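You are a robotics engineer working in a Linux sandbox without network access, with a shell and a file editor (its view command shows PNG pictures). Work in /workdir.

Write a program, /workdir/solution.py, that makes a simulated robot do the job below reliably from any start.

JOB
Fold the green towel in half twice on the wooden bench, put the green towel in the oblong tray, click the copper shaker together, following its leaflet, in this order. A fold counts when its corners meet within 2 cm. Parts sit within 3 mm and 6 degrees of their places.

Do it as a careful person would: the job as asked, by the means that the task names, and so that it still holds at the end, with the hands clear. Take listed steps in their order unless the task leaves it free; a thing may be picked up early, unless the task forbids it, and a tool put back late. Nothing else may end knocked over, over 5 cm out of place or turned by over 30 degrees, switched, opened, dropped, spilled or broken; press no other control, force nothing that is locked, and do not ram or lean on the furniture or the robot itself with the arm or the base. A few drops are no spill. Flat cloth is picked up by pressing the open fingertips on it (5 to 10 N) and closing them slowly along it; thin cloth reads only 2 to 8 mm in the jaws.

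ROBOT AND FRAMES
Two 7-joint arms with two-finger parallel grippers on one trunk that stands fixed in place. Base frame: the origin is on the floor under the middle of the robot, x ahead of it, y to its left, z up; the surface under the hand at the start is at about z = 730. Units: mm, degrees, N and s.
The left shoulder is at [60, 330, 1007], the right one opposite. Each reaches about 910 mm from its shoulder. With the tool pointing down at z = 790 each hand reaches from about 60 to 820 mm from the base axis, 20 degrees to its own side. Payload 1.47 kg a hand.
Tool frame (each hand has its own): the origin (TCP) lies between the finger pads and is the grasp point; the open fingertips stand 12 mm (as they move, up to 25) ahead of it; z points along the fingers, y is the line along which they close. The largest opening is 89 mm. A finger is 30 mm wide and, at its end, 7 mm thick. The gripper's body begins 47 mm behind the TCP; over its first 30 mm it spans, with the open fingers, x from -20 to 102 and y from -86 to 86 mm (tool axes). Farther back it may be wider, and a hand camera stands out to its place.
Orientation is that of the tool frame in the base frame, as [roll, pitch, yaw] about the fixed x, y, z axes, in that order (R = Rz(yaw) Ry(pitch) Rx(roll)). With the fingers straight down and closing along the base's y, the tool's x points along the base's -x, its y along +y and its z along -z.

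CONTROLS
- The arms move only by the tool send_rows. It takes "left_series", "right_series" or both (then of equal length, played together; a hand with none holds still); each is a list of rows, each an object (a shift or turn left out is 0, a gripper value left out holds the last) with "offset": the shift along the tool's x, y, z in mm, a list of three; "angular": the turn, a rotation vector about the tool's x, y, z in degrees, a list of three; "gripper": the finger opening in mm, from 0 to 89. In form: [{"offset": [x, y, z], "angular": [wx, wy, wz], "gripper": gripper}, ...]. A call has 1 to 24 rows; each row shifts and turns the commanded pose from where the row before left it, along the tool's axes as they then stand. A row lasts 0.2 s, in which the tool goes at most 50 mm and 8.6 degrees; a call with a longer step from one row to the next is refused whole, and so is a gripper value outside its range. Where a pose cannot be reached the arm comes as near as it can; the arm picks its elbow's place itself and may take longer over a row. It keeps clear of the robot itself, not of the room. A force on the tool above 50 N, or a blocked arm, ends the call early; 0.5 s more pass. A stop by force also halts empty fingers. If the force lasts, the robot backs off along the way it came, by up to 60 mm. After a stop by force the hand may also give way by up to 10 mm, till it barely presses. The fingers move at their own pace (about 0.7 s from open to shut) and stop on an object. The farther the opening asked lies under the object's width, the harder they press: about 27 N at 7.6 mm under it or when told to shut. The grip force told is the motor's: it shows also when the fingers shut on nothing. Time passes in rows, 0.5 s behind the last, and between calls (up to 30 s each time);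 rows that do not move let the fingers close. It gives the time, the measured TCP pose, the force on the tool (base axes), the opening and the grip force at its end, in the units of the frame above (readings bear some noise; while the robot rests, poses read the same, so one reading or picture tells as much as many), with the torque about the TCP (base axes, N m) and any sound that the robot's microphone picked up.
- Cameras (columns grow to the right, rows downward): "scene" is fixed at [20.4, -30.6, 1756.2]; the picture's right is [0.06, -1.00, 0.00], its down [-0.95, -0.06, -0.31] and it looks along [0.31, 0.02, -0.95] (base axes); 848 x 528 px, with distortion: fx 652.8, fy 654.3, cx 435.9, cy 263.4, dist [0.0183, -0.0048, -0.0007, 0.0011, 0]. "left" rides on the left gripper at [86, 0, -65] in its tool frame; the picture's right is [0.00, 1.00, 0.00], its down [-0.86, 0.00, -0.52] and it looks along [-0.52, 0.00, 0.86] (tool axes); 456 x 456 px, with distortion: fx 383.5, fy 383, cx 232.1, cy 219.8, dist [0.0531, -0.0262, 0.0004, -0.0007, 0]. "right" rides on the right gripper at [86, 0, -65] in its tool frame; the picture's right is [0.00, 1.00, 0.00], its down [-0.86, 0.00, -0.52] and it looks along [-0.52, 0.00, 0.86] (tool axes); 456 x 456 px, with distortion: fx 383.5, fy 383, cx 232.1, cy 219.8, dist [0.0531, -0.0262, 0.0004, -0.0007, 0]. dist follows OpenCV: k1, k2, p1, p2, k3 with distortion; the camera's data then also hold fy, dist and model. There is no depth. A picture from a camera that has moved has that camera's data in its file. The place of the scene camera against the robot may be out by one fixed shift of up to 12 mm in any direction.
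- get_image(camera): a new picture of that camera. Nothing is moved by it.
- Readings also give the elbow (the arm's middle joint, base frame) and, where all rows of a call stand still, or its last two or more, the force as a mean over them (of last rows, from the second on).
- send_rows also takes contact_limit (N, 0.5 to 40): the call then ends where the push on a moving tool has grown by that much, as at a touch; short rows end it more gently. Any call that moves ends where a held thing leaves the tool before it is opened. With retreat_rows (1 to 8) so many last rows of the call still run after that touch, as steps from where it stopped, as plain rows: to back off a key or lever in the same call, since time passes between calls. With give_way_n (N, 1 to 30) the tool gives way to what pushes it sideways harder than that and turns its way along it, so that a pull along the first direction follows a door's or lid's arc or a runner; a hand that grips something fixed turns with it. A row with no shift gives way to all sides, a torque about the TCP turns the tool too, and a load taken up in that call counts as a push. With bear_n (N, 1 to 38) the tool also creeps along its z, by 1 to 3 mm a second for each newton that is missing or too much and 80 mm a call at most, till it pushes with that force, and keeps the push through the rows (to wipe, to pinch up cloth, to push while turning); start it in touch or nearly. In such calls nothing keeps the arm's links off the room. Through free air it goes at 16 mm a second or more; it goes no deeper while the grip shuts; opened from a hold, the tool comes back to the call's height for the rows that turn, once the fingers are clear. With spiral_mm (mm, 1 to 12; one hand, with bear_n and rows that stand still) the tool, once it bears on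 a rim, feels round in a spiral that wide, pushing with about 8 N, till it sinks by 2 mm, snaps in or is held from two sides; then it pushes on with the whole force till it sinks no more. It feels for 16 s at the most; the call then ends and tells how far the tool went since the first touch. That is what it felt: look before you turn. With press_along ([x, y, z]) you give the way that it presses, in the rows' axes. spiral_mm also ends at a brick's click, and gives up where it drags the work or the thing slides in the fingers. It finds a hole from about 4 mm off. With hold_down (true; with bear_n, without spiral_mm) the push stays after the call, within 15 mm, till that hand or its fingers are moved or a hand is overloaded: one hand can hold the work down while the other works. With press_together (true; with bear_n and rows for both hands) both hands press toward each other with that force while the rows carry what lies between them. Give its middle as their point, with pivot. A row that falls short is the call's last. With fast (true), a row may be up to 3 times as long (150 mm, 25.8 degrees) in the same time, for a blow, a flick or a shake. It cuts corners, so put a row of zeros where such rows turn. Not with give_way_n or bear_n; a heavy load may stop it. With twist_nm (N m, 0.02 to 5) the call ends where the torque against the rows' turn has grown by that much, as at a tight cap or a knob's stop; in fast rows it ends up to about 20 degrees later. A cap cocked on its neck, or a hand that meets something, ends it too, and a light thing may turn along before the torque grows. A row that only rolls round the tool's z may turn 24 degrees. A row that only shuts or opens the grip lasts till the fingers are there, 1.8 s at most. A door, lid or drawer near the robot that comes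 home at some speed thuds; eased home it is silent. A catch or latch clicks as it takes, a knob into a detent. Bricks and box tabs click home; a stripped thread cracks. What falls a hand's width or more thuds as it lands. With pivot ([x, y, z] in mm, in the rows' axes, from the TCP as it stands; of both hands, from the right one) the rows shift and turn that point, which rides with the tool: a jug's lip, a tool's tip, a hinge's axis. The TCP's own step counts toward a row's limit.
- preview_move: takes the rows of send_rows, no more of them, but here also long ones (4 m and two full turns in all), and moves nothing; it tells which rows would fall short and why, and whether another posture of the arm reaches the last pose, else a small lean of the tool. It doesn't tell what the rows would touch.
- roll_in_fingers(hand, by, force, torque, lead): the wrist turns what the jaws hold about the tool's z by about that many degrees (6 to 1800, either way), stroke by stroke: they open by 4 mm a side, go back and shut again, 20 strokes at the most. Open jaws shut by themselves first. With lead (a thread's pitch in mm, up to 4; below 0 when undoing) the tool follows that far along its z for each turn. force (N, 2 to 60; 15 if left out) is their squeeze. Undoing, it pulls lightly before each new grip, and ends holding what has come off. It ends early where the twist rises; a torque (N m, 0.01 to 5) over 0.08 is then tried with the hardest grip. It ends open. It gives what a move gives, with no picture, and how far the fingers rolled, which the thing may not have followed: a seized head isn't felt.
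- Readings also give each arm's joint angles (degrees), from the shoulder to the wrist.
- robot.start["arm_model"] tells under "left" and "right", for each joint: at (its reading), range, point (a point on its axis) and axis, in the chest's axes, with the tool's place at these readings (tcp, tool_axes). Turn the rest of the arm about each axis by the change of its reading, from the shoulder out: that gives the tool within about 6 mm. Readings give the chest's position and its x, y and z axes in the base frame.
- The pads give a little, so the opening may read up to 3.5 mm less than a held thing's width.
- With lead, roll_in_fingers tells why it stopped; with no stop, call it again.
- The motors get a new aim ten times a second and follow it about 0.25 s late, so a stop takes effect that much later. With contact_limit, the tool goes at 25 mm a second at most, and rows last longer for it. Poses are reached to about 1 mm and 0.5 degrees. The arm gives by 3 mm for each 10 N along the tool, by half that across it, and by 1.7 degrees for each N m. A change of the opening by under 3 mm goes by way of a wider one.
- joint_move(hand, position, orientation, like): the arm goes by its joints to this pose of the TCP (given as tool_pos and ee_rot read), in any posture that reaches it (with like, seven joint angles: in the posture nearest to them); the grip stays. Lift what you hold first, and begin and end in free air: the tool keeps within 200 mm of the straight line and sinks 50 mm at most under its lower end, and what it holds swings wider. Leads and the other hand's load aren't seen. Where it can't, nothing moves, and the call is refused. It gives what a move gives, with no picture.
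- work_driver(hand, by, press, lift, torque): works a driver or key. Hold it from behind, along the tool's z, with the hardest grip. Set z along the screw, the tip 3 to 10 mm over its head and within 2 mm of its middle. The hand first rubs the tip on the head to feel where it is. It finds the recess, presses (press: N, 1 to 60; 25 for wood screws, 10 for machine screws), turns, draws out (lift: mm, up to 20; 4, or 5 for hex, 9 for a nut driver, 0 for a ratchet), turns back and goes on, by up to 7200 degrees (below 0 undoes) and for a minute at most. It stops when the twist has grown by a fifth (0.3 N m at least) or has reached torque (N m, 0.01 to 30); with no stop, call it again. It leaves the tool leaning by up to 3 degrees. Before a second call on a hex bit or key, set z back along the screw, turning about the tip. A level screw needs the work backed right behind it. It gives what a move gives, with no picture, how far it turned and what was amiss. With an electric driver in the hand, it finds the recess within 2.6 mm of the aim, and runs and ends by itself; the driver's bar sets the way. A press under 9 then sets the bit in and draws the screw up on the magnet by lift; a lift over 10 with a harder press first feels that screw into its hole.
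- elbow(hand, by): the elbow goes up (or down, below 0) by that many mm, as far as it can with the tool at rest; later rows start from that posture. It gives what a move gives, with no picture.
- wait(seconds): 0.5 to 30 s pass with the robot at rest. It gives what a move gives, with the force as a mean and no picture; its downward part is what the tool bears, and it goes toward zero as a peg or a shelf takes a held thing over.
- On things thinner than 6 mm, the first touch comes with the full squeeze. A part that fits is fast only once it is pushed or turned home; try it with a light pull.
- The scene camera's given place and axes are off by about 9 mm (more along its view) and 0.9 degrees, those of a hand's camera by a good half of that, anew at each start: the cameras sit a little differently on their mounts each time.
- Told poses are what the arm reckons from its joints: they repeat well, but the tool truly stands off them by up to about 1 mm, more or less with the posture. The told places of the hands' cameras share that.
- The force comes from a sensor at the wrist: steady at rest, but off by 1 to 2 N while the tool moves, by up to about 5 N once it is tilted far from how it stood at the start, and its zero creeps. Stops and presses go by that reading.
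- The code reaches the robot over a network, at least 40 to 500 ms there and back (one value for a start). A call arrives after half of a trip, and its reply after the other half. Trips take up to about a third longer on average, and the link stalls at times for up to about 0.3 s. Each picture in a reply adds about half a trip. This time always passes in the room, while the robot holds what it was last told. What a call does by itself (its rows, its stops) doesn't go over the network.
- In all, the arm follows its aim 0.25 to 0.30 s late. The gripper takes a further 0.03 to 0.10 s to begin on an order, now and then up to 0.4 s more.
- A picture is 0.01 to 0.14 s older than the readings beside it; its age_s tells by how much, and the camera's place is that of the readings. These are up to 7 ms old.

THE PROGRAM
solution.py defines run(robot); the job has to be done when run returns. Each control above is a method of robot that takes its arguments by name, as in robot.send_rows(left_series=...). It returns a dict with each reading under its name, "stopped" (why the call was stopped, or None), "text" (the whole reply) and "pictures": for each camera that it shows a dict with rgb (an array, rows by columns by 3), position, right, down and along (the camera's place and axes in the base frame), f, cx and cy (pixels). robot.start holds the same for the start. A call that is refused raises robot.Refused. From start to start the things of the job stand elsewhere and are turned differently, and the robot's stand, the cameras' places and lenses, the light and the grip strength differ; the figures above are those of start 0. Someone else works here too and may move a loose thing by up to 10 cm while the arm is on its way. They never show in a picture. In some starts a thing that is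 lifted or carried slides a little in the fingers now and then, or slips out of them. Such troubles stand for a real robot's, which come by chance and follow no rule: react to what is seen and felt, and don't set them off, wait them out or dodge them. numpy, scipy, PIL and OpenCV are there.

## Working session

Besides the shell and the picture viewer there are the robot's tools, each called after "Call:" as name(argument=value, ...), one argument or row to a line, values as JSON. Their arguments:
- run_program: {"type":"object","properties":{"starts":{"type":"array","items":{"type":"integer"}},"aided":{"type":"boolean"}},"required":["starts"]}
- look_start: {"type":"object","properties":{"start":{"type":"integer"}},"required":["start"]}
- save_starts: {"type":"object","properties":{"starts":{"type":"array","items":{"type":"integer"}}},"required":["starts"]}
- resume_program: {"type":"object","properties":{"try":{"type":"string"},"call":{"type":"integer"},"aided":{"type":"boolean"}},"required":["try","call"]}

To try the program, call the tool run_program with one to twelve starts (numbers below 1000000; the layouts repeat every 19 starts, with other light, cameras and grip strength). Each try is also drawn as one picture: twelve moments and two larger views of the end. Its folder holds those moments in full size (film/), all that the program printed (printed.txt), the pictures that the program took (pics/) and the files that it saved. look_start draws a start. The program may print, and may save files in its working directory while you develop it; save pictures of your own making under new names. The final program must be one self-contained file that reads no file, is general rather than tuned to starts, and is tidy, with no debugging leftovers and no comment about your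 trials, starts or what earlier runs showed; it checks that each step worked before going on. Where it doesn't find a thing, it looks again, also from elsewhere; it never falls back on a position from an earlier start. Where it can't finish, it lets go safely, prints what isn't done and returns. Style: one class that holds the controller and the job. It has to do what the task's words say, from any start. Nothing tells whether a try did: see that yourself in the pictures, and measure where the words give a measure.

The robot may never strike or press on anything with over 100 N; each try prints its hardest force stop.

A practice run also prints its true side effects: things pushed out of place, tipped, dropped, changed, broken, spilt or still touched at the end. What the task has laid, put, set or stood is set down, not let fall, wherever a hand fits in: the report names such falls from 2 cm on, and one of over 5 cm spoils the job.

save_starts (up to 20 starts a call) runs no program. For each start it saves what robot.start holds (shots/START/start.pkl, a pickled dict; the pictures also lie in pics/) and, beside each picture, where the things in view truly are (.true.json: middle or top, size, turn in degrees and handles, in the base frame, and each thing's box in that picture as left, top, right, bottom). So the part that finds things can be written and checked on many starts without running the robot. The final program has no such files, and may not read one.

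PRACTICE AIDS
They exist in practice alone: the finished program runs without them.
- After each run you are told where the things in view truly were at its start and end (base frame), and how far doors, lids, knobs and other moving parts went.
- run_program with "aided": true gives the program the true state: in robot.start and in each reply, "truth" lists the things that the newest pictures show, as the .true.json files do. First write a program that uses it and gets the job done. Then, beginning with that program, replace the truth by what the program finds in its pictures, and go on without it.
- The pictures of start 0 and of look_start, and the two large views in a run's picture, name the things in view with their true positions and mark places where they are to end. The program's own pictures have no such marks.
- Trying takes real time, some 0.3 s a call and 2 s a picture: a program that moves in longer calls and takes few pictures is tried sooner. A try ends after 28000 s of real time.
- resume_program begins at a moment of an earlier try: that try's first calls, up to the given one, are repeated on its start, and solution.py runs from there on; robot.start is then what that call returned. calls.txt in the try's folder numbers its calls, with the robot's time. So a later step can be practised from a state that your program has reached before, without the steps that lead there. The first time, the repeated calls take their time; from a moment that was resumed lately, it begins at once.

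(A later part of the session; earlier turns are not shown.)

```bash
cd /workdir/dev; cat d_towel.py
```

```text
    # ------------------------------------------------------------ finding the towel and the tray

    def find_towel(self):
        """The towel's rough middle, from the scene camera or else from a hand's."""
        towel = see_towel(self.look("scene"), (550, 0), span=1400, scale=3.0)
        for hand in HANDS:
            if towel is None:
                spot = self.shoulder[hand] + [450.0, -SIDE[hand] * 130.0]
                towel = see_towel(make_view(self.view_from_above(hand, spot, 490)), spot, span=900, scale=2.0)
                self.park(hand)
        if towel is None:
            raise RuntimeError("the towel is not seen")
        return towel.middle

    def calibrate(self, hand, middle):
        """Find how the hand camera sits on its mount, from three views of the flat towel."""
        out = self.azimuth(hand, middle)
        for turn in (110, 90, 125):
            pictures = [self.view_from_above(hand, middle, 360, out + way * turn, 20.0) for way in (-1, 1)]
            mount = fit_mount([self.view_from_above(hand, middle - [60.0, 0.0], 490, 0.0, 5.0)] + pictures, middle)
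            if mount is not None:
                self.mount[hand] = mount
                return
        raise RuntimeError(f"the {hand} camera's views of the towel do not agree")

    def survey_towel(self, hand, middle, layers):
        """Measure the whole towel from above."""
        height = 340.0 if layers == 4 else 490.0
        for _ in range(3):
            view = make_view(self.view_from_above(hand, middle - [0.08 * height, 0.0], height), self.mount[hand])
            towel = see_towel(view, middle, BENCH_Z + layers * LAYER)
            if towel and towel.whole:
                return towel
            middle, height = towel.middle if towel else self.find_towel(), min(height + 80, 520.0)
        raise RuntimeError("the towel is not seen whole")

    def find_tray(self, around):
        for shift in ((-30, 0), (60, 120), (60, -120), (-100, 250)):
            spot = np.asarray(around) + shift
            self.tray = see_tray(make_view(self.view_from_above("left", spot, 450), self.mount["left"]), spot)
            if self.tray:
                self.note_tray(self.tray)
                return self.tray
        raise RuntimeError("the tray is not seen")

    def sight_corner(self, camera, guess, way):
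        """The towel's corner that points along `way`, as that camera now sees it close to `guess`."""
        towel = see_towel(self.look(camera), guess, span=200)
        close = towel.outline[np.linalg.norm(towel.outline - guess, axis=1) < 50] if towel else []
        return close[np.argmax(close @ way)] if len(close) else guess

    # ------------------------------------------------------------ handling cloth

    def touch(self, poses, opening, force, floor=BENCH_Z):
        """Lower the fingertips onto the cloth at these poses and bear on it."""
        low = floor + tips(opening) + 9
        ready = self.move({hand: [(pose(p, low + above, p[3], p[4:]), opening) for above in (50, 12, 0)]
                           for hand, p in poses.items()}, step=35)
        return ready and self.move({hand: [(self.where(hand), opening)] * 9 for hand in poses}, bear_n=force)

    def pinch(self, edges, depth, force, tilt, floor=BENCH_Z):
        """Gather `depth` of cloth from an edge into the jaws: one finger pins it, the other sweeps it in.

        `edges` gives for each hand the point on the edge, the way out from the towel and the heading.
        """
        opening = depth + 6.0
        back = depth - opening / 2 - tips(opening) * np.sin(np.radians(tilt))
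        poses = {hand: pose(point - outward * back, 0, heading, lean(bearing(-outward), tilt))
                 for hand, (point, outward, heading) in edges.items()}
        if not self.touch(poses, opening, force, floor):
            return False
        widths = np.append(np.linspace(opening, 0, int(opening / 5) + 3)[1:], [0, 0])
        self.move({hand: [(shifted(self.where(hand), edges[hand][1] * (w - opening) / 2,
                                   0.8 * (tips(max(w, 19)) - tips(opening))), w)
                          for w in widths] for hand in edges}, bear_n=force)
        self.note(f"pinched w{[self.width(hand) for hand in edges]}")
        return all(self.width(hand) > 1.0 for hand in edges)

    def peel(self, starts, ends, height, low, parts):
        """Peel the held edge back and carry it along these parts of an arch that ends `low` above the bench."""
        return self.move({hand: [(pose(start[:2] + (ends[hand] - start[:2]) * part,
                                       BENCH_Z + 6 + tips(0) + height * np.sin(np.pi * part) + (low - 6) * part,
                                       start[3]), 0.0) for part in parts] for hand, start in starts.items()}, step=25)

    def lay(self, ends, onward, low):
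        """Lower the held edge to `low` at `ends` and let go, the trailing finger standing still."""
        down = {hand: pose(end, low + tips(0), self.where(hand)[3]) for hand, end in ends.items()}
        self.move({hand: [(p, 0.0)] for hand, p in down.items()}, step=8)
        self.note("down")
        self.move({hand: [(shifted(p, onward * opening / 2, up), opening)
                          for opening, up in ((11, 0), (22, 0), (33, 0), (44, 0), (44, 15), (44, 60))]
                   for hand, p in down.items()}, step=15)
        self.note("opened")

    def spread(self, strokes, length, floor=BENCH_Z):
        """Smooth `length` of cloth out: one finger pins it, the other strokes lightly away from that one.

        `strokes` gives for each hand the stroke's end, its way and the heading.
        """
        tilt, force = 3.0, 6.0
        poses = {hand: pose(end - onward * length, 0, heading, lean(bearing(onward), tilt))
                 for hand, (end, onward, heading) in strokes.items()}
        if self.touch(poses, 4.0, force, floor):
            widths = np.append(np.linspace(4, length, int(length / 5))[1:], [length] * 2)
            self.move({hand: [(shifted(self.where(hand), strokes[hand][1] * (w - 4) / 2,
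                                       tips(w) - tips(4) + np.radians(tilt) * (w - 4) / 2), w)
                              for w in widths] for hand in strokes}, bear_n=force)
        self.rise(strokes, 80)

    def slide(self, starts, shift, turn=0.0):
        """Press the spread fingers on the towel at these poses, slide it by `shift` and then turn it."""
        self.rise(starts, 140)
        if (all([self.swing(hand, pose(p, BENCH_Z + 180, p[3])) for hand, p in starts.items()])
                and self.touch(starts, 70.0, 5.0, BENCH_Z + 5)):
            for turned in sorted({0.0, turn}, key=abs):
                self.move({hand: [(pose(p[:2] + shift, self.where(hand)[2], p[3] + turned), None)]
                           for hand, p in starts.items()}, step=10, turn=7.6, bear_n=5)
        self.rise(starts)
        self.note(f"slid {np.round(shift)}")

    def shift_towel(self, towel, shift):
        """Slide the wide towel with both hands, which bear on it close to its near corners."""
        self.slide({hand: pose(corner(towel, -1, side) + 70 * (towel.ahead - side * towel.left), 0,
                               bearing(-side * towel.left)) for hand, side in (("right", -1), ("left", 1))}, shift)

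    # ------------------------------------------------------------ the towel's steps

    def draw_near(self, towel, bench_edge):
        """Slide the flat towel, if need be, so that its far edge is in reach and it is clear of leaflet and tray."""
        too_far = max(distance(corner(towel, 1, side) - 55 * side * towel.left, self.shoulder[hand]) - REACH
                      for hand, side in SIDE.items())
        too_close = 50 - cKDTree(towel.outline).query(self.leaflet)[0].min(initial=1000.0)
        pull = max(min(max(too_far, too_close), towel.outline[:, 0].min() - bench_edge - 15), 0.0)
        gap = off_tray(self.tray, towel.outline).min()
        shift = -pull * towel.ahead - (17 - gap if gap < 8 else 0.0) * self.tray.left
        DBG("pull", too_far, too_close, gap, shift)
        if np.linalg.norm(shift) < 9:
            return towel
        self.shift_towel(towel, shift)
        self.park("left")
        return self.survey_towel("right", towel.middle + shift, 1)

    def pull_tray_off(self, towel, caught):
        """Hold the towel down close to where it is caught, pull the tray off it by the rim and set the tray back."""
        tray, heading = self.tray, bearing(self.tray.ahead)
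        spots = [caught - inset * tray.left for inset in range(60, 380, 10)]
        spot = next((spot for spot in spots if distance(spot, self.shoulder["right"]) < REACH - 35), spots[-1])
        along = np.clip((caught - tray.middle) @ tray.ahead, -98.0, 98.0)
        rim = pose(tray.middle + along * tray.ahead + (TRAY_SIZE[1] / 2 - 2) * tray.left,
                   TRAY_FLOOR_Z + 4 + tips(19), heading)
        self.swing("right", pose(spot, BENCH_Z + 180, heading))
        self.swing("left", shifted(rim, z=150))
        if (self.move({"left": [(shifted(rim, z=up), 44.0) for up in (60, 20, 0)] + [(rim, 0.0)] * 3}, step=25)
                and self.touch({"right": pose(spot, 0, heading)}, 0.0, 10.0)):
            self.move({"right": [(self.where("right"), None)] * 8}, bear_n=36, hold_down=True)
            hardest = 0.0
            for gone in range(8, 73, 4):
                moved = self.move({"left": [(shifted(rim, gone * tray.left), 0.0)]})
                pull = -tray.left @ self.state["left_force"][:2]
                hardest = max(hardest, pull)
                self.note(f"tug {gone} {pull:.1f} {self.state['right_force']}")
                if not moved or pull < hardest / 4 - 2 or pull > 40:
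                    break
            self.move({"left": [(shifted(rim, min(gone, 22) * tray.left), 0.0)]}, step=8)
        self.grip(["left"], 44.0)
        self.rise(HANDS)

    def free_towel(self, towel):
        """Make sure that the towel's edge has not stayed caught at the tray; gives the towel as it then lies."""
        for _ in range(3):
            gaps = off_tray(self.tray, towel.outline)
            DBG("free", gaps.min())
            if gaps.min() > 6:
                return towel
            self.pull_tray_off(towel, towel.outline[np.argmin(gaps)])
            self.note("freed")
            self.park("right")
            self.find_tray(self.tray.middle)
            self.park("left")
            towel = self.survey_towel("right", towel.middle, 1)
        raise RuntimeError("the towel does not come free of the tray")

    def first_fold(self, towel):
        """Bring the far edge onto the near one with both hands; gives the folded towel."""
        depth = 38.0
        for inset, thinnest, thickest in ((55, 2.0, 6.0), (48, 2.0, 6.0), (62, 1.0, 9.0)):
            edges = {hand: (edge_point(towel, corner(towel, 1, side) - side * inset * towel.left, towel.ahead),
                            towel.ahead, bearing(-side * towel.left)) for hand, side in (("right", -1), ("left", 1))}
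            for hand, (point, _, heading) in edges.items():
                self.swing(hand, pose(point - 70 * towel.ahead, BENCH_Z + 250, heading))
            if self.pinch(edges, depth, 7.0, 0.0) and all(thinnest < self.width(hand) < thickest for hand in HANDS):
                break
            self.lay({hand: self.where(hand) for hand in HANDS}, towel.ahead, BENCH_Z + 8)
            self.rise(HANDS)
            self.park("left")
            towel = self.survey_towel("right", towel.middle, 1)
        else:
            raise RuntimeError("the towel's far edge does not come into the jaws")

        # The upper layer is laid a little long on the left, where the drag into the tray will shorten it.
        near = {hand: corner(towel, -1, side) for hand, side in SIDE.items()}
        holds = {hand: (3 - side * inset) * towel.left
                 + ((corner(towel, 1, side) - edges[hand][0]) @ towel.ahead + depth - 5.5 - 3 * side) * towel.ahead
                 for hand, side in SIDE.items()}
        self.peel({hand: self.where(hand) for hand in HANDS},
                  {hand: near[hand] + holds[hand] + 10 * towel.ahead for hand in HANDS}, 60, 50, ARCH)
        self.note("over")
        near = {hand: self.sight_corner(hand, near[hand], side * towel.left - towel.ahead)
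                for hand, side in SIDE.items()}
        self.lay({hand: near[hand] + holds[hand] for hand in HANDS}, -towel.ahead, BENCH_Z + 8)
        self.spread({hand: (near[hand] - 40 * side * towel.left + 2 * towel.ahead, -towel.ahead, edges[hand][2])
                     for hand, side in SIDE.items()}, 80)
        self.note("FOLD1")
        self.rise(HANDS)
        self.park("right")
        strip = self.survey_towel("left", towel.middle - towel.sides[0] / 4 * towel.ahead, 2)
        DBG("sides", towel.sides, strip.sides)
        if np.abs(strip.sides - towel.sides * [0.5, 0.5, 1.0]).max() > FOLD_SLACK:
            raise RuntimeError("the corners of the first fold do not meet")
        return strip

    def make_room(self, towel, bench_edge):
        """Slide the once folded towel, if need be, so that it is on the bench with room for a hand at both ends."""
        hold = pose(corner(towel, -1, -1) + 66 * towel.ahead + 17 * towel.left, BENCH_Z + tips(46), bearing(towel.ahead))
        points, outline = self.obstacles(PARTS[0]), cKDTree(towel.outline)

        def merit(shift):
            gaps = [10, room(shifted(hold, shift), 48, points)]
            gaps += [outline.query(self.places[part.name] - shift)[0] - part.size / 2 + 4
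                     for part in PARTS if part.name in self.places]
            from_tray = off_tray(self.tray, towel.outline + shift).min()
            from_edge = towel.outline[:, 0].min() + shift[0] - bench_edge
            return 3 * min(gaps) + min(4 * from_tray, from_tray, 16) + min(from_edge, 3) - np.linalg.norm(shift) / 5

        best = max((np.array([x, y], float) for x in range(0, 91, 10) for y in range(-30, 51, 5)), key=merit)
        DBG("room", best, merit(best), merit(np.zeros(2)))
        if merit(best) < merit(np.zeros(2)) + 4:
            return towel
        self.park("left")
        self.shift_towel(towel, best)
        self.park("right")
        return self.survey_towel("left", towel.middle + best, 2)

    def second_fold(self, towel):
        """Bring the right end onto the left one; gives the folded towel."""
        hand = min(HANDS, key=lambda h: distance(corner(towel, -1, -SIDE[h]), self.shoulder[h]))
        if hand == "right":
            self.park("left")
            towel = self.survey_towel(hand, towel.middle, 2)
        wanted = towel.sides * [1.0, 1.0, 0.5]
        for depth, lane, tilt, thickest in self.V.get("T2", ()) + ((40, 66, 0.5, 9.3), (44, 72, 0.5, 9.3), (40, 60, 0.5, 14), (47, 66, 2.0, 14)):
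            right, heading = -towel.left, bearing(towel.ahead)
            near, free = corner(towel, -1, 1), corner(towel, -1, -1)
            point = edge_point(towel, free + lane * towel.ahead, right)
            hold = lane * towel.ahead + ((free - point) @ right + depth - 3) * right
            self.swing(hand, pose(point - 20 * right, BENCH_Z + 200, heading))
            held = self.pinch({hand: (point, right, heading)}, depth, 8.0, tilt) and self.width(hand) < thickest
            arch = ({hand: self.where(hand)}, {hand: near + hold + 20 * right}, 95, 40)
            if held:
                tip = self.sight_corner("scene", free, right - towel.ahead)
                self.peel(*arch, ARCH[:4])
                rest = see_towel(self.look("scene"), tip, span=200)
                DBG("rest", 999 if rest is None else np.linalg.norm(rest.outline - tip, axis=1).min(), tip - free, self.width(hand))
                own = see_towel(self.look(hand), free, span=200)
                DBG("rest", 999 if own is None else np.linalg.norm(own.outline - free, axis=1).min())
                self.note("lifted")
                if rest is None or np.linalg.norm(rest.outline - tip, axis=1).min() > 25:
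                    break
            self.lay(arch[0], right, BENCH_Z + 10)
            towel = self.survey_towel(hand, towel.middle, 2)
        else:
            raise RuntimeError("the two layers of the towel's end do not come into the jaws")

        self.peel(*arch, ARCH[4:])
        self.lay({hand: near + hold}, towel.left, BENCH_Z + 14)
        for along in (lane, 25, 125):
            self.spread({hand: (near + along * towel.ahead + 6 * right, towel.left, heading)}, 84, BENCH_Z + 5)
        self.note("FOLD2")
        self.park("right")
        folded = self.survey_towel("left", towel.middle + wanted[2] / 2 * towel.left, 4)
        DBG("sides", wanted, folded.sides)
        if np.abs(folded.sides - wanted).max() > FOLD_SLACK:
            raise RuntimeError("the corners of the second fold do not meet")
        return folded

    def lay_in_tray(self, towel):
        """Turn the towel's long fold toward the tray and draw it in over the rim by that fold."""
        tray = self.find_tray(self.tray.middle)
        place = tray.middle - 290 * tray.left
        turn = 90 + bearing(tray.ahead) - bearing(towel.ahead)
        out = self.azimuth("left", (place + towel.middle) / 2)
        self.slide({"left": pose(towel.middle, 0, out - turn / 2)}, place - towel.middle, turn)
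        towel = self.survey_towel("left", place, 4)
        if towel.sides[0] < towel.sides[2]:
            raise RuntimeError("the towel has not turned to fit the tray")
        for depth, lane in self.V.get("T3", ()) + ((66, 0), (70, 10), (58, -10), (66, 0)):
            point = edge_point(towel, towel.middle + lane * towel.ahead, towel.left)
            width = (point - edge_point(towel, point, -towel.left)) @ towel.left
            floor = TRAY_FLOOR_Z if off_tray(tray, point) < 0 else BENCH_Z
            self.swing("left", pose(point - 40 * towel.left, BENCH_Z + 170, bearing(towel.ahead)))
            held = self.pinch({"left": (point, towel.left, bearing(towel.ahead))}, depth, 10.0, 2.0, floor)
            lifted = pose(self.where("left"), BENCH_Z + 50 + tips(0), bearing(tray.ahead))
            end = lifted[:2]
            held = held and self.move({"left": [(lifted, 0.0)]}, step=10)
            self.note(f"lifted w{self.width('left')}")
            if held and self.width("left") > 3.8:
                end, floor = tray.middle + lane * tray.ahead + (width / 2 - depth + 13) * tray.left, TRAY_FLOOR_Z
                self.move({"left": [(pose(end - 30 * tray.left, lifted[2], lifted[3]), 0.0)]}, step=10)
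            self.lay({"left": end}, tray.left, floor + 9)
            self.note("TRAY")
            towel = self.survey_towel("left", end - 30 * tray.left, 4)
            tray = self.find_tray(tray.middle)
            DBG("inside", off_tray(tray, towel.outline).max(), towel.sides, towel.share)
            if off_tray(tray, towel.outline).max() < 2:
                break
        else:
            raise RuntimeError("the towel does not lie inside the tray")
```

```bash
cd /workdir/dev; cat a_geom.py b_vision.py c_ctrl.py
```

```text
"""Fold the towel twice, lay it in the tray and click the shaker together.

Lengths are in mm and angles in degrees, in the robot's base frame. A pose is the vector
[x, y, z, heading, tilt x, tilt y]: the heading is the way the hand camera stands out, and the
tilt is a rotation vector that leans the fingers away from straight down.
"""
from collections import namedtuple
from types import SimpleNamespace

import cv2
import numpy as np
from scipy.optimize import least_squares
from scipy.spatial import cKDTree
from scipy.spatial.transform import Rotation

HANDS = ("left", "right")
SIDE = {"left": 1, "right": -1}
OTHER = {"left": "right", "right": "left"}
BENCH_Z = 730.0
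LAYER = 1.5
CLOTH_Z = BENCH_Z + LAYER
REACH = 718.0
OPEN = 89.0
CLEAR = 185.0
CAMERA_PLACE = np.array([86.0, 0.0, -65.0])
CAMERA_SLANT = 31.2
HAND_BOXES = [[(-22, -86, -120), (22, 86, -42)], [(0, -32, -110), (104, 32, -47)], [(-46, -46, -300), (46, 46, -80)]]
RAISE = 72.0
MOUNT_SPREAD = np.array([5.0, 5.0, 8.0, 0.5, 0.5, 0.5])
TOWEL_SIZE = np.array([300.0, 423.0])
FOLD_SLACK = 18.0
ARCH = np.linspace(0.0, 1.0, 16)
TRAY_SIZE = np.array([268.0, 203.0])
TRAY_CORNER = 14.0
TRAY_FLOOR_Z = BENCH_Z + 4.0
TRAY_RIM_Z = BENCH_Z + 20.0

# The shaker's parts in the leaflet's order. rings: radius and height of the circles that make the outline;
# lip: those of its sharpest edge, across which the colour `mix` rises outward; seat: the foot's height in
# the finished shaker; hold: how far above the foot the fingertips end; rests: the tilts at which it can lie
# with another outline than upright; marked: whether its top has dark marks, if only they tell it from its foot.
Part = namedtuple("Part", "name colour size rings lip mix seat hold snaps rests marked", defaults=(False, (), None))
PARTS = (
    Part("boot", "black", 58, rings=[(29, 0), (29, 18)], lip=[(29, 0), (29, 18)], mix=(1, 1, 1),
         seat=0.0, hold=4.0),
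    Part("tin", "copper", 58, rings=[(22.5, 0), (29, 88)], lip=[(27.5, 88)], mix=(1, 0, 0),
         seat=4.0, hold=60.0, rests=(86, 180)),
    Part("strainer", "pale", 58, rings=[(25, 0), (29, 13.5)], lip=[(29, 13)], mix=(1, 0, -1),
         seat=80.0, hold=7.0, marked=True),
    Part("dome", "copper", 63, rings=[(31.5, 0), (31, 12), (25, 25), (14, 43)], lip=[(11.5, 43)], mix=(1, 0, -1),
         seat=81.5, hold=2.5, snaps=True, rests=(118, 180)),
    Part("cap", "copper", 34, rings=[(17, 0), (16.5, 19)], lip=[(17, 0), (16.5, 18)], mix=(0, 1, 1),
         seat=113.0, hold=5.0, snaps=True, rests=(91,), marked=False),
)


# ---------------------------------------------------------------- geometry

def wrap(angle, period=360.0):
    return (angle + period / 2) % period - period / 2


def bearing(v):
    return float(np.degrees(np.arctan2(v[1], v[0])))


def direction(angle):
    return np.array([np.cos(np.radians(angle)), np.sin(np.radians(angle))])


def across(v):
    return np.array([-v[1], v[0]])


def unit(v):
    return np.asarray(v, float) / np.linalg.norm(v)


def distance(a, b):
    return float(np.hypot(a[0] - b[0], a[1] - b[1]))


def pose(xy, z, heading, tilt=(0.0, 0.0)):
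    return np.array([xy[0], xy[1], z, heading, tilt[0], tilt[1]], float)


def shifted(p, xy=(0.0, 0.0), z=0.0):
    return p + np.array([xy[0], xy[1], z, 0.0, 0.0, 0.0])


def lean(toward, angle):
    """The tilt that points the fingers by `angle` toward the bearing `toward`."""
    return -across(direction(toward)) * angle


def axes(p):
    upright = Rotation.from_euler("xz", [180.0, p[3]], degrees=True)
    return (Rotation.from_rotvec([p[4], p[5], 0.0], degrees=True) * upright).as_matrix()


def tips(opening):
    """How far the fingertips stand ahead of the TCP; they swing forward as the jaws shut."""
    return float(np.sqrt(55.0 ** 2 - (opening / 2 - 9.5) ** 2) - 30.0)


def view_pose(target, height, heading, slant=0.0):
    """The pose from which the hand camera, `height` above the bench, looks at `target`."""
    p = pose((0, 0), 0, heading, lean(heading, CAMERA_SLANT - slant))
    camera = np.append(target[:2] + direction(heading) * height * np.tan(np.radians(slant)), BENCH_Z + height)
    p[:3] = camera - axes(p) @ CAMERA_PLACE
    return p


def circle(count):
    return direction(np.arange(count) * 360.0 / count).T


def room(p, opening, points):
    """The least distance of these points from the hand at this pose; below 0 inside it."""
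    boxes = np.array([[(-15, -opening / 2 - 14, -40), (15, opening / 2 + 14, tips(opening))]] + HAND_BOXES)
    local = ((points - p[:3]) @ axes(p))[:, None]
    return float(np.maximum(boxes[:, 0] - local, local - boxes[:, 1]).max(-1).min(initial=1000.0))

# ---------------------------------------------------------------- cameras

def make_view(picture, mount=np.zeros(6)):
    """A picture with its camera model; `mount` corrects the camera's place and turn."""
    told = Rotation.from_matrix(np.array([picture[k] for k in ("right", "down", "along")], float).T)
    return SimpleNamespace(
        rgb=np.ascontiguousarray(picture["rgb"]),
        matrix=np.array([[picture["f"], 0, picture["cx"]],
                         [0, picture.get("fy", picture["f"]), picture["cy"]], [0, 0, 1.0]]),
        dist=np.array(picture.get("dist", np.zeros(5)), float),
        position=np.array(picture["position"], float) + told.apply(mount[:3]),
        frame=(told * Rotation.from_rotvec(mount[3:], degrees=True)).as_matrix())


def at_height(xy, z):
    xy = np.asarray(xy, float)
    return np.concatenate([xy, np.full(xy.shape[:-1] + (1,), float(z))], -1)


def project(view, points):
    local = (points - view.position) @ view.frame
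    depth = np.maximum(local[..., 2], 1.0)
    x, y = np.clip(local[..., 0] / depth, -1.3, 1.3), np.clip(local[..., 1] / depth, -1.3, 1.3)
    k1, k2, p1, p2, k3 = view.dist
    r2 = x * x + y * y
    gain = 1 + r2 * (k1 + r2 * (k2 + r2 * k3))
    u = x * gain + 2 * p1 * x * y + p2 * (r2 + 2 * x * x)
    v = y * gain + 2 * p2 * x * y + p1 * (r2 + 2 * y * y)
    return np.stack([u, v], -1) * np.diag(view.matrix)[:2] + view.matrix[:2, 2]


def in_view(view, pixels):
    return ((pixels > 4) & (pixels < np.array(view.rgb.shape[1::-1]) - 5)).all(-1)


def on_plane(view, pixels, z):
    flat = cv2.undistortPoints(np.asarray(pixels, float).reshape(-1, 1, 2), view.matrix, view.dist)[:, 0]
    rays = at_height(flat, 1.0) @ view.frame.T
    return view.position[:2] + rays[:, :2] * ((z - view.position[2]) / rays[:, 2])[:, None]


def sample(view, points, image=None):
    pixels = project(view, points).astype(np.float32)
    return cv2.remap(view.rgb if image is None else image, pixels, None, cv2.INTER_LINEAR)


def plan_grid(origin, size, z, scale=1.0):
    """The points of a plan view at height z: x along the columns, y along the rows."""
    x, y = np.meshgrid(origin[0] + np.arange(0, size[0], scale), origin[1] + np.arange(0, size[1], scale))
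    return at_height(np.dstack([x, y]), z)


def disc(radius):
    return cv2.getStructuringElement(cv2.MORPH_ELLIPSE, (2 * radius + 1, 2 * radius + 1))


def chroma(rgb, blur=1.0):
    """Log ratios of red to green and of green to blue, and the log brightness."""
    log = np.log(cv2.GaussianBlur(rgb.astype(np.float32), (0, 0), blur) + 6.0)
    return log[..., 0] - log[..., 1], log[..., 1] - log[..., 2], log.mean(-1)


def largest_blob(mask):
    outlines = cv2.findContours(mask.astype(np.uint8), cv2.RETR_EXTERNAL, cv2.CHAIN_APPROX_NONE)[0]
    blob = np.zeros(mask.shape, np.uint8)
    if outlines:
        cv2.drawContours(blob, [max(outlines, key=cv2.contourArea)], -1, 1, -1)
    return blob


def peak(three):
    """Where the parabola through three samples has its top, from the middle one."""
    a, b, c = three
    return float(0.5 * (a - c) / min(a - 2 * b + c, -1e-9))


def rough_mount(pictures, middle):
    """The mount correction under which the towel's outline is the same in all pictures."""
    outlines = []
    for view in map(make_view, pictures):
        towel = see_towel(view, middle)
        if towel is None:
            return np.zeros(6)
        pixels = project(view, at_height(towel.outline, CLOTH_Z))
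        outlines.append(pixels[in_view(view, pixels)])

    def strays(m):
        lines = [on_plane(make_view(picture, m), pixels, CLOTH_Z) for picture, pixels in zip(pictures, outlines)]
        return np.append(cKDTree(lines[0]).query(np.concatenate(lines[1:])[::8])[0], 2 * m / MOUNT_SPREAD)

    return least_squares(strays, np.zeros(6), loss="cauchy", f_scale=3.0, x_scale=MOUNT_SPREAD, max_nfev=40).x


def fit_mount(pictures, middle):
    """The mount correction under which the towel's checks fall on the same places in all pictures."""
    origin, size, half = np.asarray(middle) - 300.0, 600, 16
    grid = plan_grid(origin, (size, size), CLOTH_Z)
    mount = rough_mount(pictures, middle)
    for search in (12, 5):
        views = [make_view(picture, mount) for picture in pictures]
        plans = [sample(view, grid) for view in views]
        insides = [cv2.erode(towel_mask(plan), disc(half + 3)) for plan in plans]
        greys = [cv2.GaussianBlur(plan[..., 0].astype(np.float32), (0, 0), 1.0) for plan in plans]
        marks = cv2.goodFeaturesToTrack(greys[0], 80, 0.1, 25, mask=insides[0], blockSize=15)
        if marks is None:
            return None
        pairs, wide = [], half + search
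        for k in range(1, len(views)):
            found = []
            for u, v in marks[:, 0].astype(int):
                if not insides[k][v, u] or min(u, v) < wide or max(u, v) >= size - wide:
                    continue
                score = cv2.matchTemplate(greys[k][v - wide:v + wide + 1, u - wide:u + wide + 1],
                                          greys[0][v - half:v + half + 1, u - half:u + half + 1],
                                          cv2.TM_CCOEFF_NORMED)
                _, best, _, (i, j) = cv2.minMaxLoc(score)
                if best > 0.8 and 0 < min(i, j) and max(i, j) < 2 * search:
                    found.append([[u, v], [u + i - search + peak(score[j, i - 1:i + 2]),
                                           v + j - search + peak(score[j - 1:j + 2, i])]])
            if len(found) < 6:
                return None
            points = at_height(origin + np.array(found), CLOTH_Z)
            pairs.append((pictures[k], project(views[0], points[:, 0]), project(views[k], points[:, 1])))

        def misfit(m):
            first = make_view(pictures[0], m)
            gaps = [on_plane(first, a, CLOTH_Z) - on_plane(make_view(picture, m), b, CLOTH_Z)
                    for picture, a, b in pairs]
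            return np.append(np.concatenate(gaps), m / MOUNT_SPREAD)

        mount = least_squares(misfit, mount, loss="soft_l1").x
    return mount if np.median(np.abs(misfit(mount))) < 1.0 else None


# ---------------------------------------------------------------- seeing the towel and the tray

def towel_mask(plan, scale=1.0):
    red, yellow, light = chroma(plan, 0.8)
    green = cv2.morphologyEx(((red < -0.2) & (yellow > 0.08)).astype(np.uint8), cv2.MORPH_OPEN, disc(1))
    reach = max(2, round(7 / scale))
    body = largest_blob(cv2.morphologyEx(green, cv2.MORPH_CLOSE, disc(reach)))
    near = cv2.dilate(body, disc(reach))
    around = (cv2.dilate(near, disc(2 * reach)) > near) & (yellow > 0.15)
    if not around.any():
        return body
    wood, cloth = np.median(red[around]), np.median(red[(green & body) > 0])
    dyed = (red < (wood + cloth) / 2 + 0.05) & (yellow > 0.05)
    stripe = (red < wood - 0.13) & (yellow > 0.05) & (light > np.median(light[body > 0]))
    mask = cv2.morphologyEx(((dyed | stripe) & (near > 0)).astype(np.uint8) | body, cv2.MORPH_CLOSE, disc(2))
    return largest_blob(cv2.morphologyEx(mask, cv2.MORPH_OPEN, disc(2)))


def see_towel(view, middle, z=CLOTH_Z, span=640, scale=1.0):
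    """The towel's outline and axes around `middle`, or None. `sides`: the lengths of the left, right and near side."""
    origin = np.asarray(middle[:2], float) - span / 2
    mask = towel_mask(sample(view, plan_grid(origin, (span, span), z, scale)), scale)
    if mask.mean() < 1 / 150:
        return None
    outline = cv2.findContours(mask, cv2.RETR_EXTERNAL, cv2.CHAIN_APPROX_NONE)[0][0][:, 0] * scale + origin
    centre, _, turn = cv2.minAreaRect(outline.astype(np.float32))
    towel = SimpleNamespace(
        view=view, outline=outline, middle=np.array(centre), ahead=direction(wrap(turn, 90)),
        share=mask.sum() * scale ** 2 / TOWEL_SIZE.prod(),
        whole=bool(in_view(view, project(view, at_height(outline, z))).all()))
    towel.left = across(towel.ahead)
    towel.left = unit(sum(side * corner(towel, end, side) for end in (1, -1) for side in (1, -1)))
    towel.ahead = -across(towel.left)
    towel.sides = np.array([distance(corner(towel, 1, side), corner(towel, -1, side)) for side in (1, -1)]
                           + [distance(corner(towel, -1, 1), corner(towel, -1, -1))])
    return towel


def corner(towel, end, side):
    """The far (end 1) or near (-1), left (side 1) or right (-1) corner of the outline."""
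    return towel.outline[np.argmax(towel.outline @ (end * towel.ahead + side * towel.left))]


def edge_point(towel, point, outward):
    """`point` moved along `outward` onto the towel's edge, as wide as a finger sees it; None if there is none."""
    along, aside = (towel.outline - point) @ outward, (towel.outline - point) @ across(outward)
    lanes = [along[np.abs(aside - lane) < 1.5] for lane in range(-15, 16, 3)]
    reaches = [lane.max() for lane in lanes if len(lane)]
    return point + outward * np.percentile(reaches, 75) if reaches else None


class Job:
    """The controller of both arms and the steps of the job."""

    def __init__(self, robot):
        self.robot = robot
        self.state = robot.start
        self.arm_model = robot.start["arm_model"]
        self.chest = np.array(robot.start["chest position"], float)
        self.shoulder = {hand: self.chest[:2] + self.arm_model[hand]["point"][0][:2] for hand in HANDS}
        self.mount = {camera: np.zeros(6) for camera in ("scene",) + HANDS}
        self.tray = None
        self.places = {}
        self.leaflet = np.zeros((0, 2))
        self.snaps = 0
        self.left_to_do = ["folding the towel twice", "putting it in the tray", "clicking the shaker together"]

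    # ------------------------------------------------------------ controller

    def call(self, control, **arguments):
        reply = getattr(self.robot, control)(**arguments)
        if "left_tool_pos" in reply:
            self.state = reply
        self.snaps += any(line.startswith("heard") and "snap" in line for line in reply["text"].splitlines())
        return reply

    def picture(self, camera):
        return self.call("get_image", camera=camera)["pictures"][camera]

    def look(self, camera):
        return make_view(self.picture(camera), self.mount[camera])

    def width(self, hand):
        return self.state[hand + "_grip_width"]

    def azimuth(self, hand, xy):
        return bearing(np.asarray(xy[:2]) - self.shoulder[hand])

    def unwound(self, hand, p):
        """The pose with its heading counted so that turning to it never crosses the wrist's end stop."""
        out = self.azimuth(hand, p)
        return pose(p, p[2], out + wrap(p[3] - out), p[4:])

    def where(self, hand):
        turn = Rotation.from_euler("xyz", self.state[hand + "_ee_rot"], degrees=True)
        tilt = Rotation.align_vectors([turn.as_matrix()[:, 2]], [[0.0, 0.0, -1.0]])[0]
        place = self.state[hand + "_tool_pos"]
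        heading = bearing((tilt.inv() * turn).as_matrix()[:, 0])
        return self.unwound(hand, pose(place, place[2], heading, tilt.as_rotvec(degrees=True)))

    def move(self, paths, step=45.0, turn=7.0, **options):
        """Take each hand through its list of (pose, opening), in step; False if that was cut short."""
        at = {hand: self.where(hand) for hand in paths}
        rows = {hand: [] for hand in paths}
        for points in zip(*paths.values()):
            goal = {hand: self.unwound(hand, p) for hand, (p, _) in zip(paths, points)}
            ways = [goal[hand] - at[hand] for hand in paths]
            count = 1 + int(max(max(np.linalg.norm(way[:3]) / step, np.linalg.norm(way[3:]) / turn) for way in ways))
            for hand, (_, opening) in zip(paths, points):
                stations = np.linspace(at[hand], goal[hand], count + 1)
                for a, b in zip(stations, stations[1:]):
                    row = {"offset": (axes(a).T @ (b - a)[:3]).tolist(),
                           "angular": Rotation.from_matrix(axes(a).T @ axes(b)).as_rotvec(degrees=True).tolist()}
                    if opening is not None:
                        row["gripper"] = float(opening)
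                    rows[hand].append(row)
            at = goal
        for first in range(0, max(map(len, rows.values())), 24):
            series = {hand + "_series": rows[hand][first:first + 24] for hand in rows}
            reply = self.call("send_rows", **series, **options)
            if reply["stopped"] or "out of reach" in reply["text"]:
                return False
        return True

    def posture(self, hand, p):
        """Joint angles that reach the pose with the elbow up, and by how much they miss it."""
        model = self.arm_model[hand]
        p = self.unwound(hand, p)
        out, wanted, sign = self.azimuth(hand, p), axes(p), np.sign(model["axis"][0][2])

        def miss(angles):
            tcp, frame = np.array(model["tcp"], float), np.array(model["tool_axes"], float).T
            for k in reversed(range(7)):
                turn = Rotation.from_rotvec(unit(model["axis"][k]) * (angles[k] - model["at"][k]), degrees=True)
                tcp, frame = model["point"][k] + turn.apply(tcp - model["point"][k]), turn.as_matrix() @ frame
            return np.r_[self.chest + tcp - p[:3], 200 * (frame - wanted).ravel(), 0.05 * angles[2]]

        low, high = np.array(model["range"]).T
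        guess = np.clip([sign * out, 0.0, 0.0, 100.0, 0.0, 70.0, -sign * (p[3] - out)], low + 1, high - 1)
        fit = least_squares(miss, guess, bounds=(low, high), max_nfev=30)
        return fit.x, float(np.linalg.norm(fit.fun[:-1]))

    def swing(self, hand, *choices):
        """Go through free air to the first of these poses that the arm can take; False if there is none."""
        for p in choices:
            angles, miss = self.posture(hand, p)
            if miss > 5.0:
                continue
            try:
                reply = self.call("joint_move", hand=hand, position=p[:3].tolist(), like=angles.tolist(),
                                  orientation=Rotation.from_matrix(axes(p)).as_euler("xyz", degrees=True).tolist())
            except self.robot.Refused:
                if self.move({hand: [(p, None)]}):
                    return True
            else:
                if not reply["stopped"]:
                    return True
        return False

    def rise(self, hands, height=220.0):
        """Lift these hands straight up to that height above the bench."""
        for _ in range(2):
            low = {hand: self.where(hand) for hand in hands if self.where(hand)[2] < BENCH_Z + height - 8}
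            if low:
                self.move({hand: [(pose(p, BENCH_Z + height, p[3], p[4:]), None)] for hand, p in low.items()})

    def grip(self, hands, opening):
        if any(abs(self.width(hand) - opening) > 3 for hand in hands):
            self.move({hand: [(self.where(hand), opening)] * 3 for hand in hands})

    def park(self, hand):
        self.rise([hand])
        place = pose(self.shoulder[hand] + [240.0, SIDE[hand] * 140.0], BENCH_Z + 320, 0.0)
        if np.abs(self.where(hand) - place).max() > 10:
            self.swing(hand, place)

    def view_from_above(self, hand, target, height, heading=0.0, slant=3.0):
        """Aim the hand camera at `target`, from another side if the arm cannot do it from this one."""
        self.rise([hand])
        self.grip([hand], OPEN)
        out = self.azimuth(hand, target)
        self.swing(hand, view_pose(target, height, heading, slant),
                   *(view_pose(target, height, out, other) for other in (0.0, 15.0, -15.0, -30.0)))
        return self.picture(hand)
```

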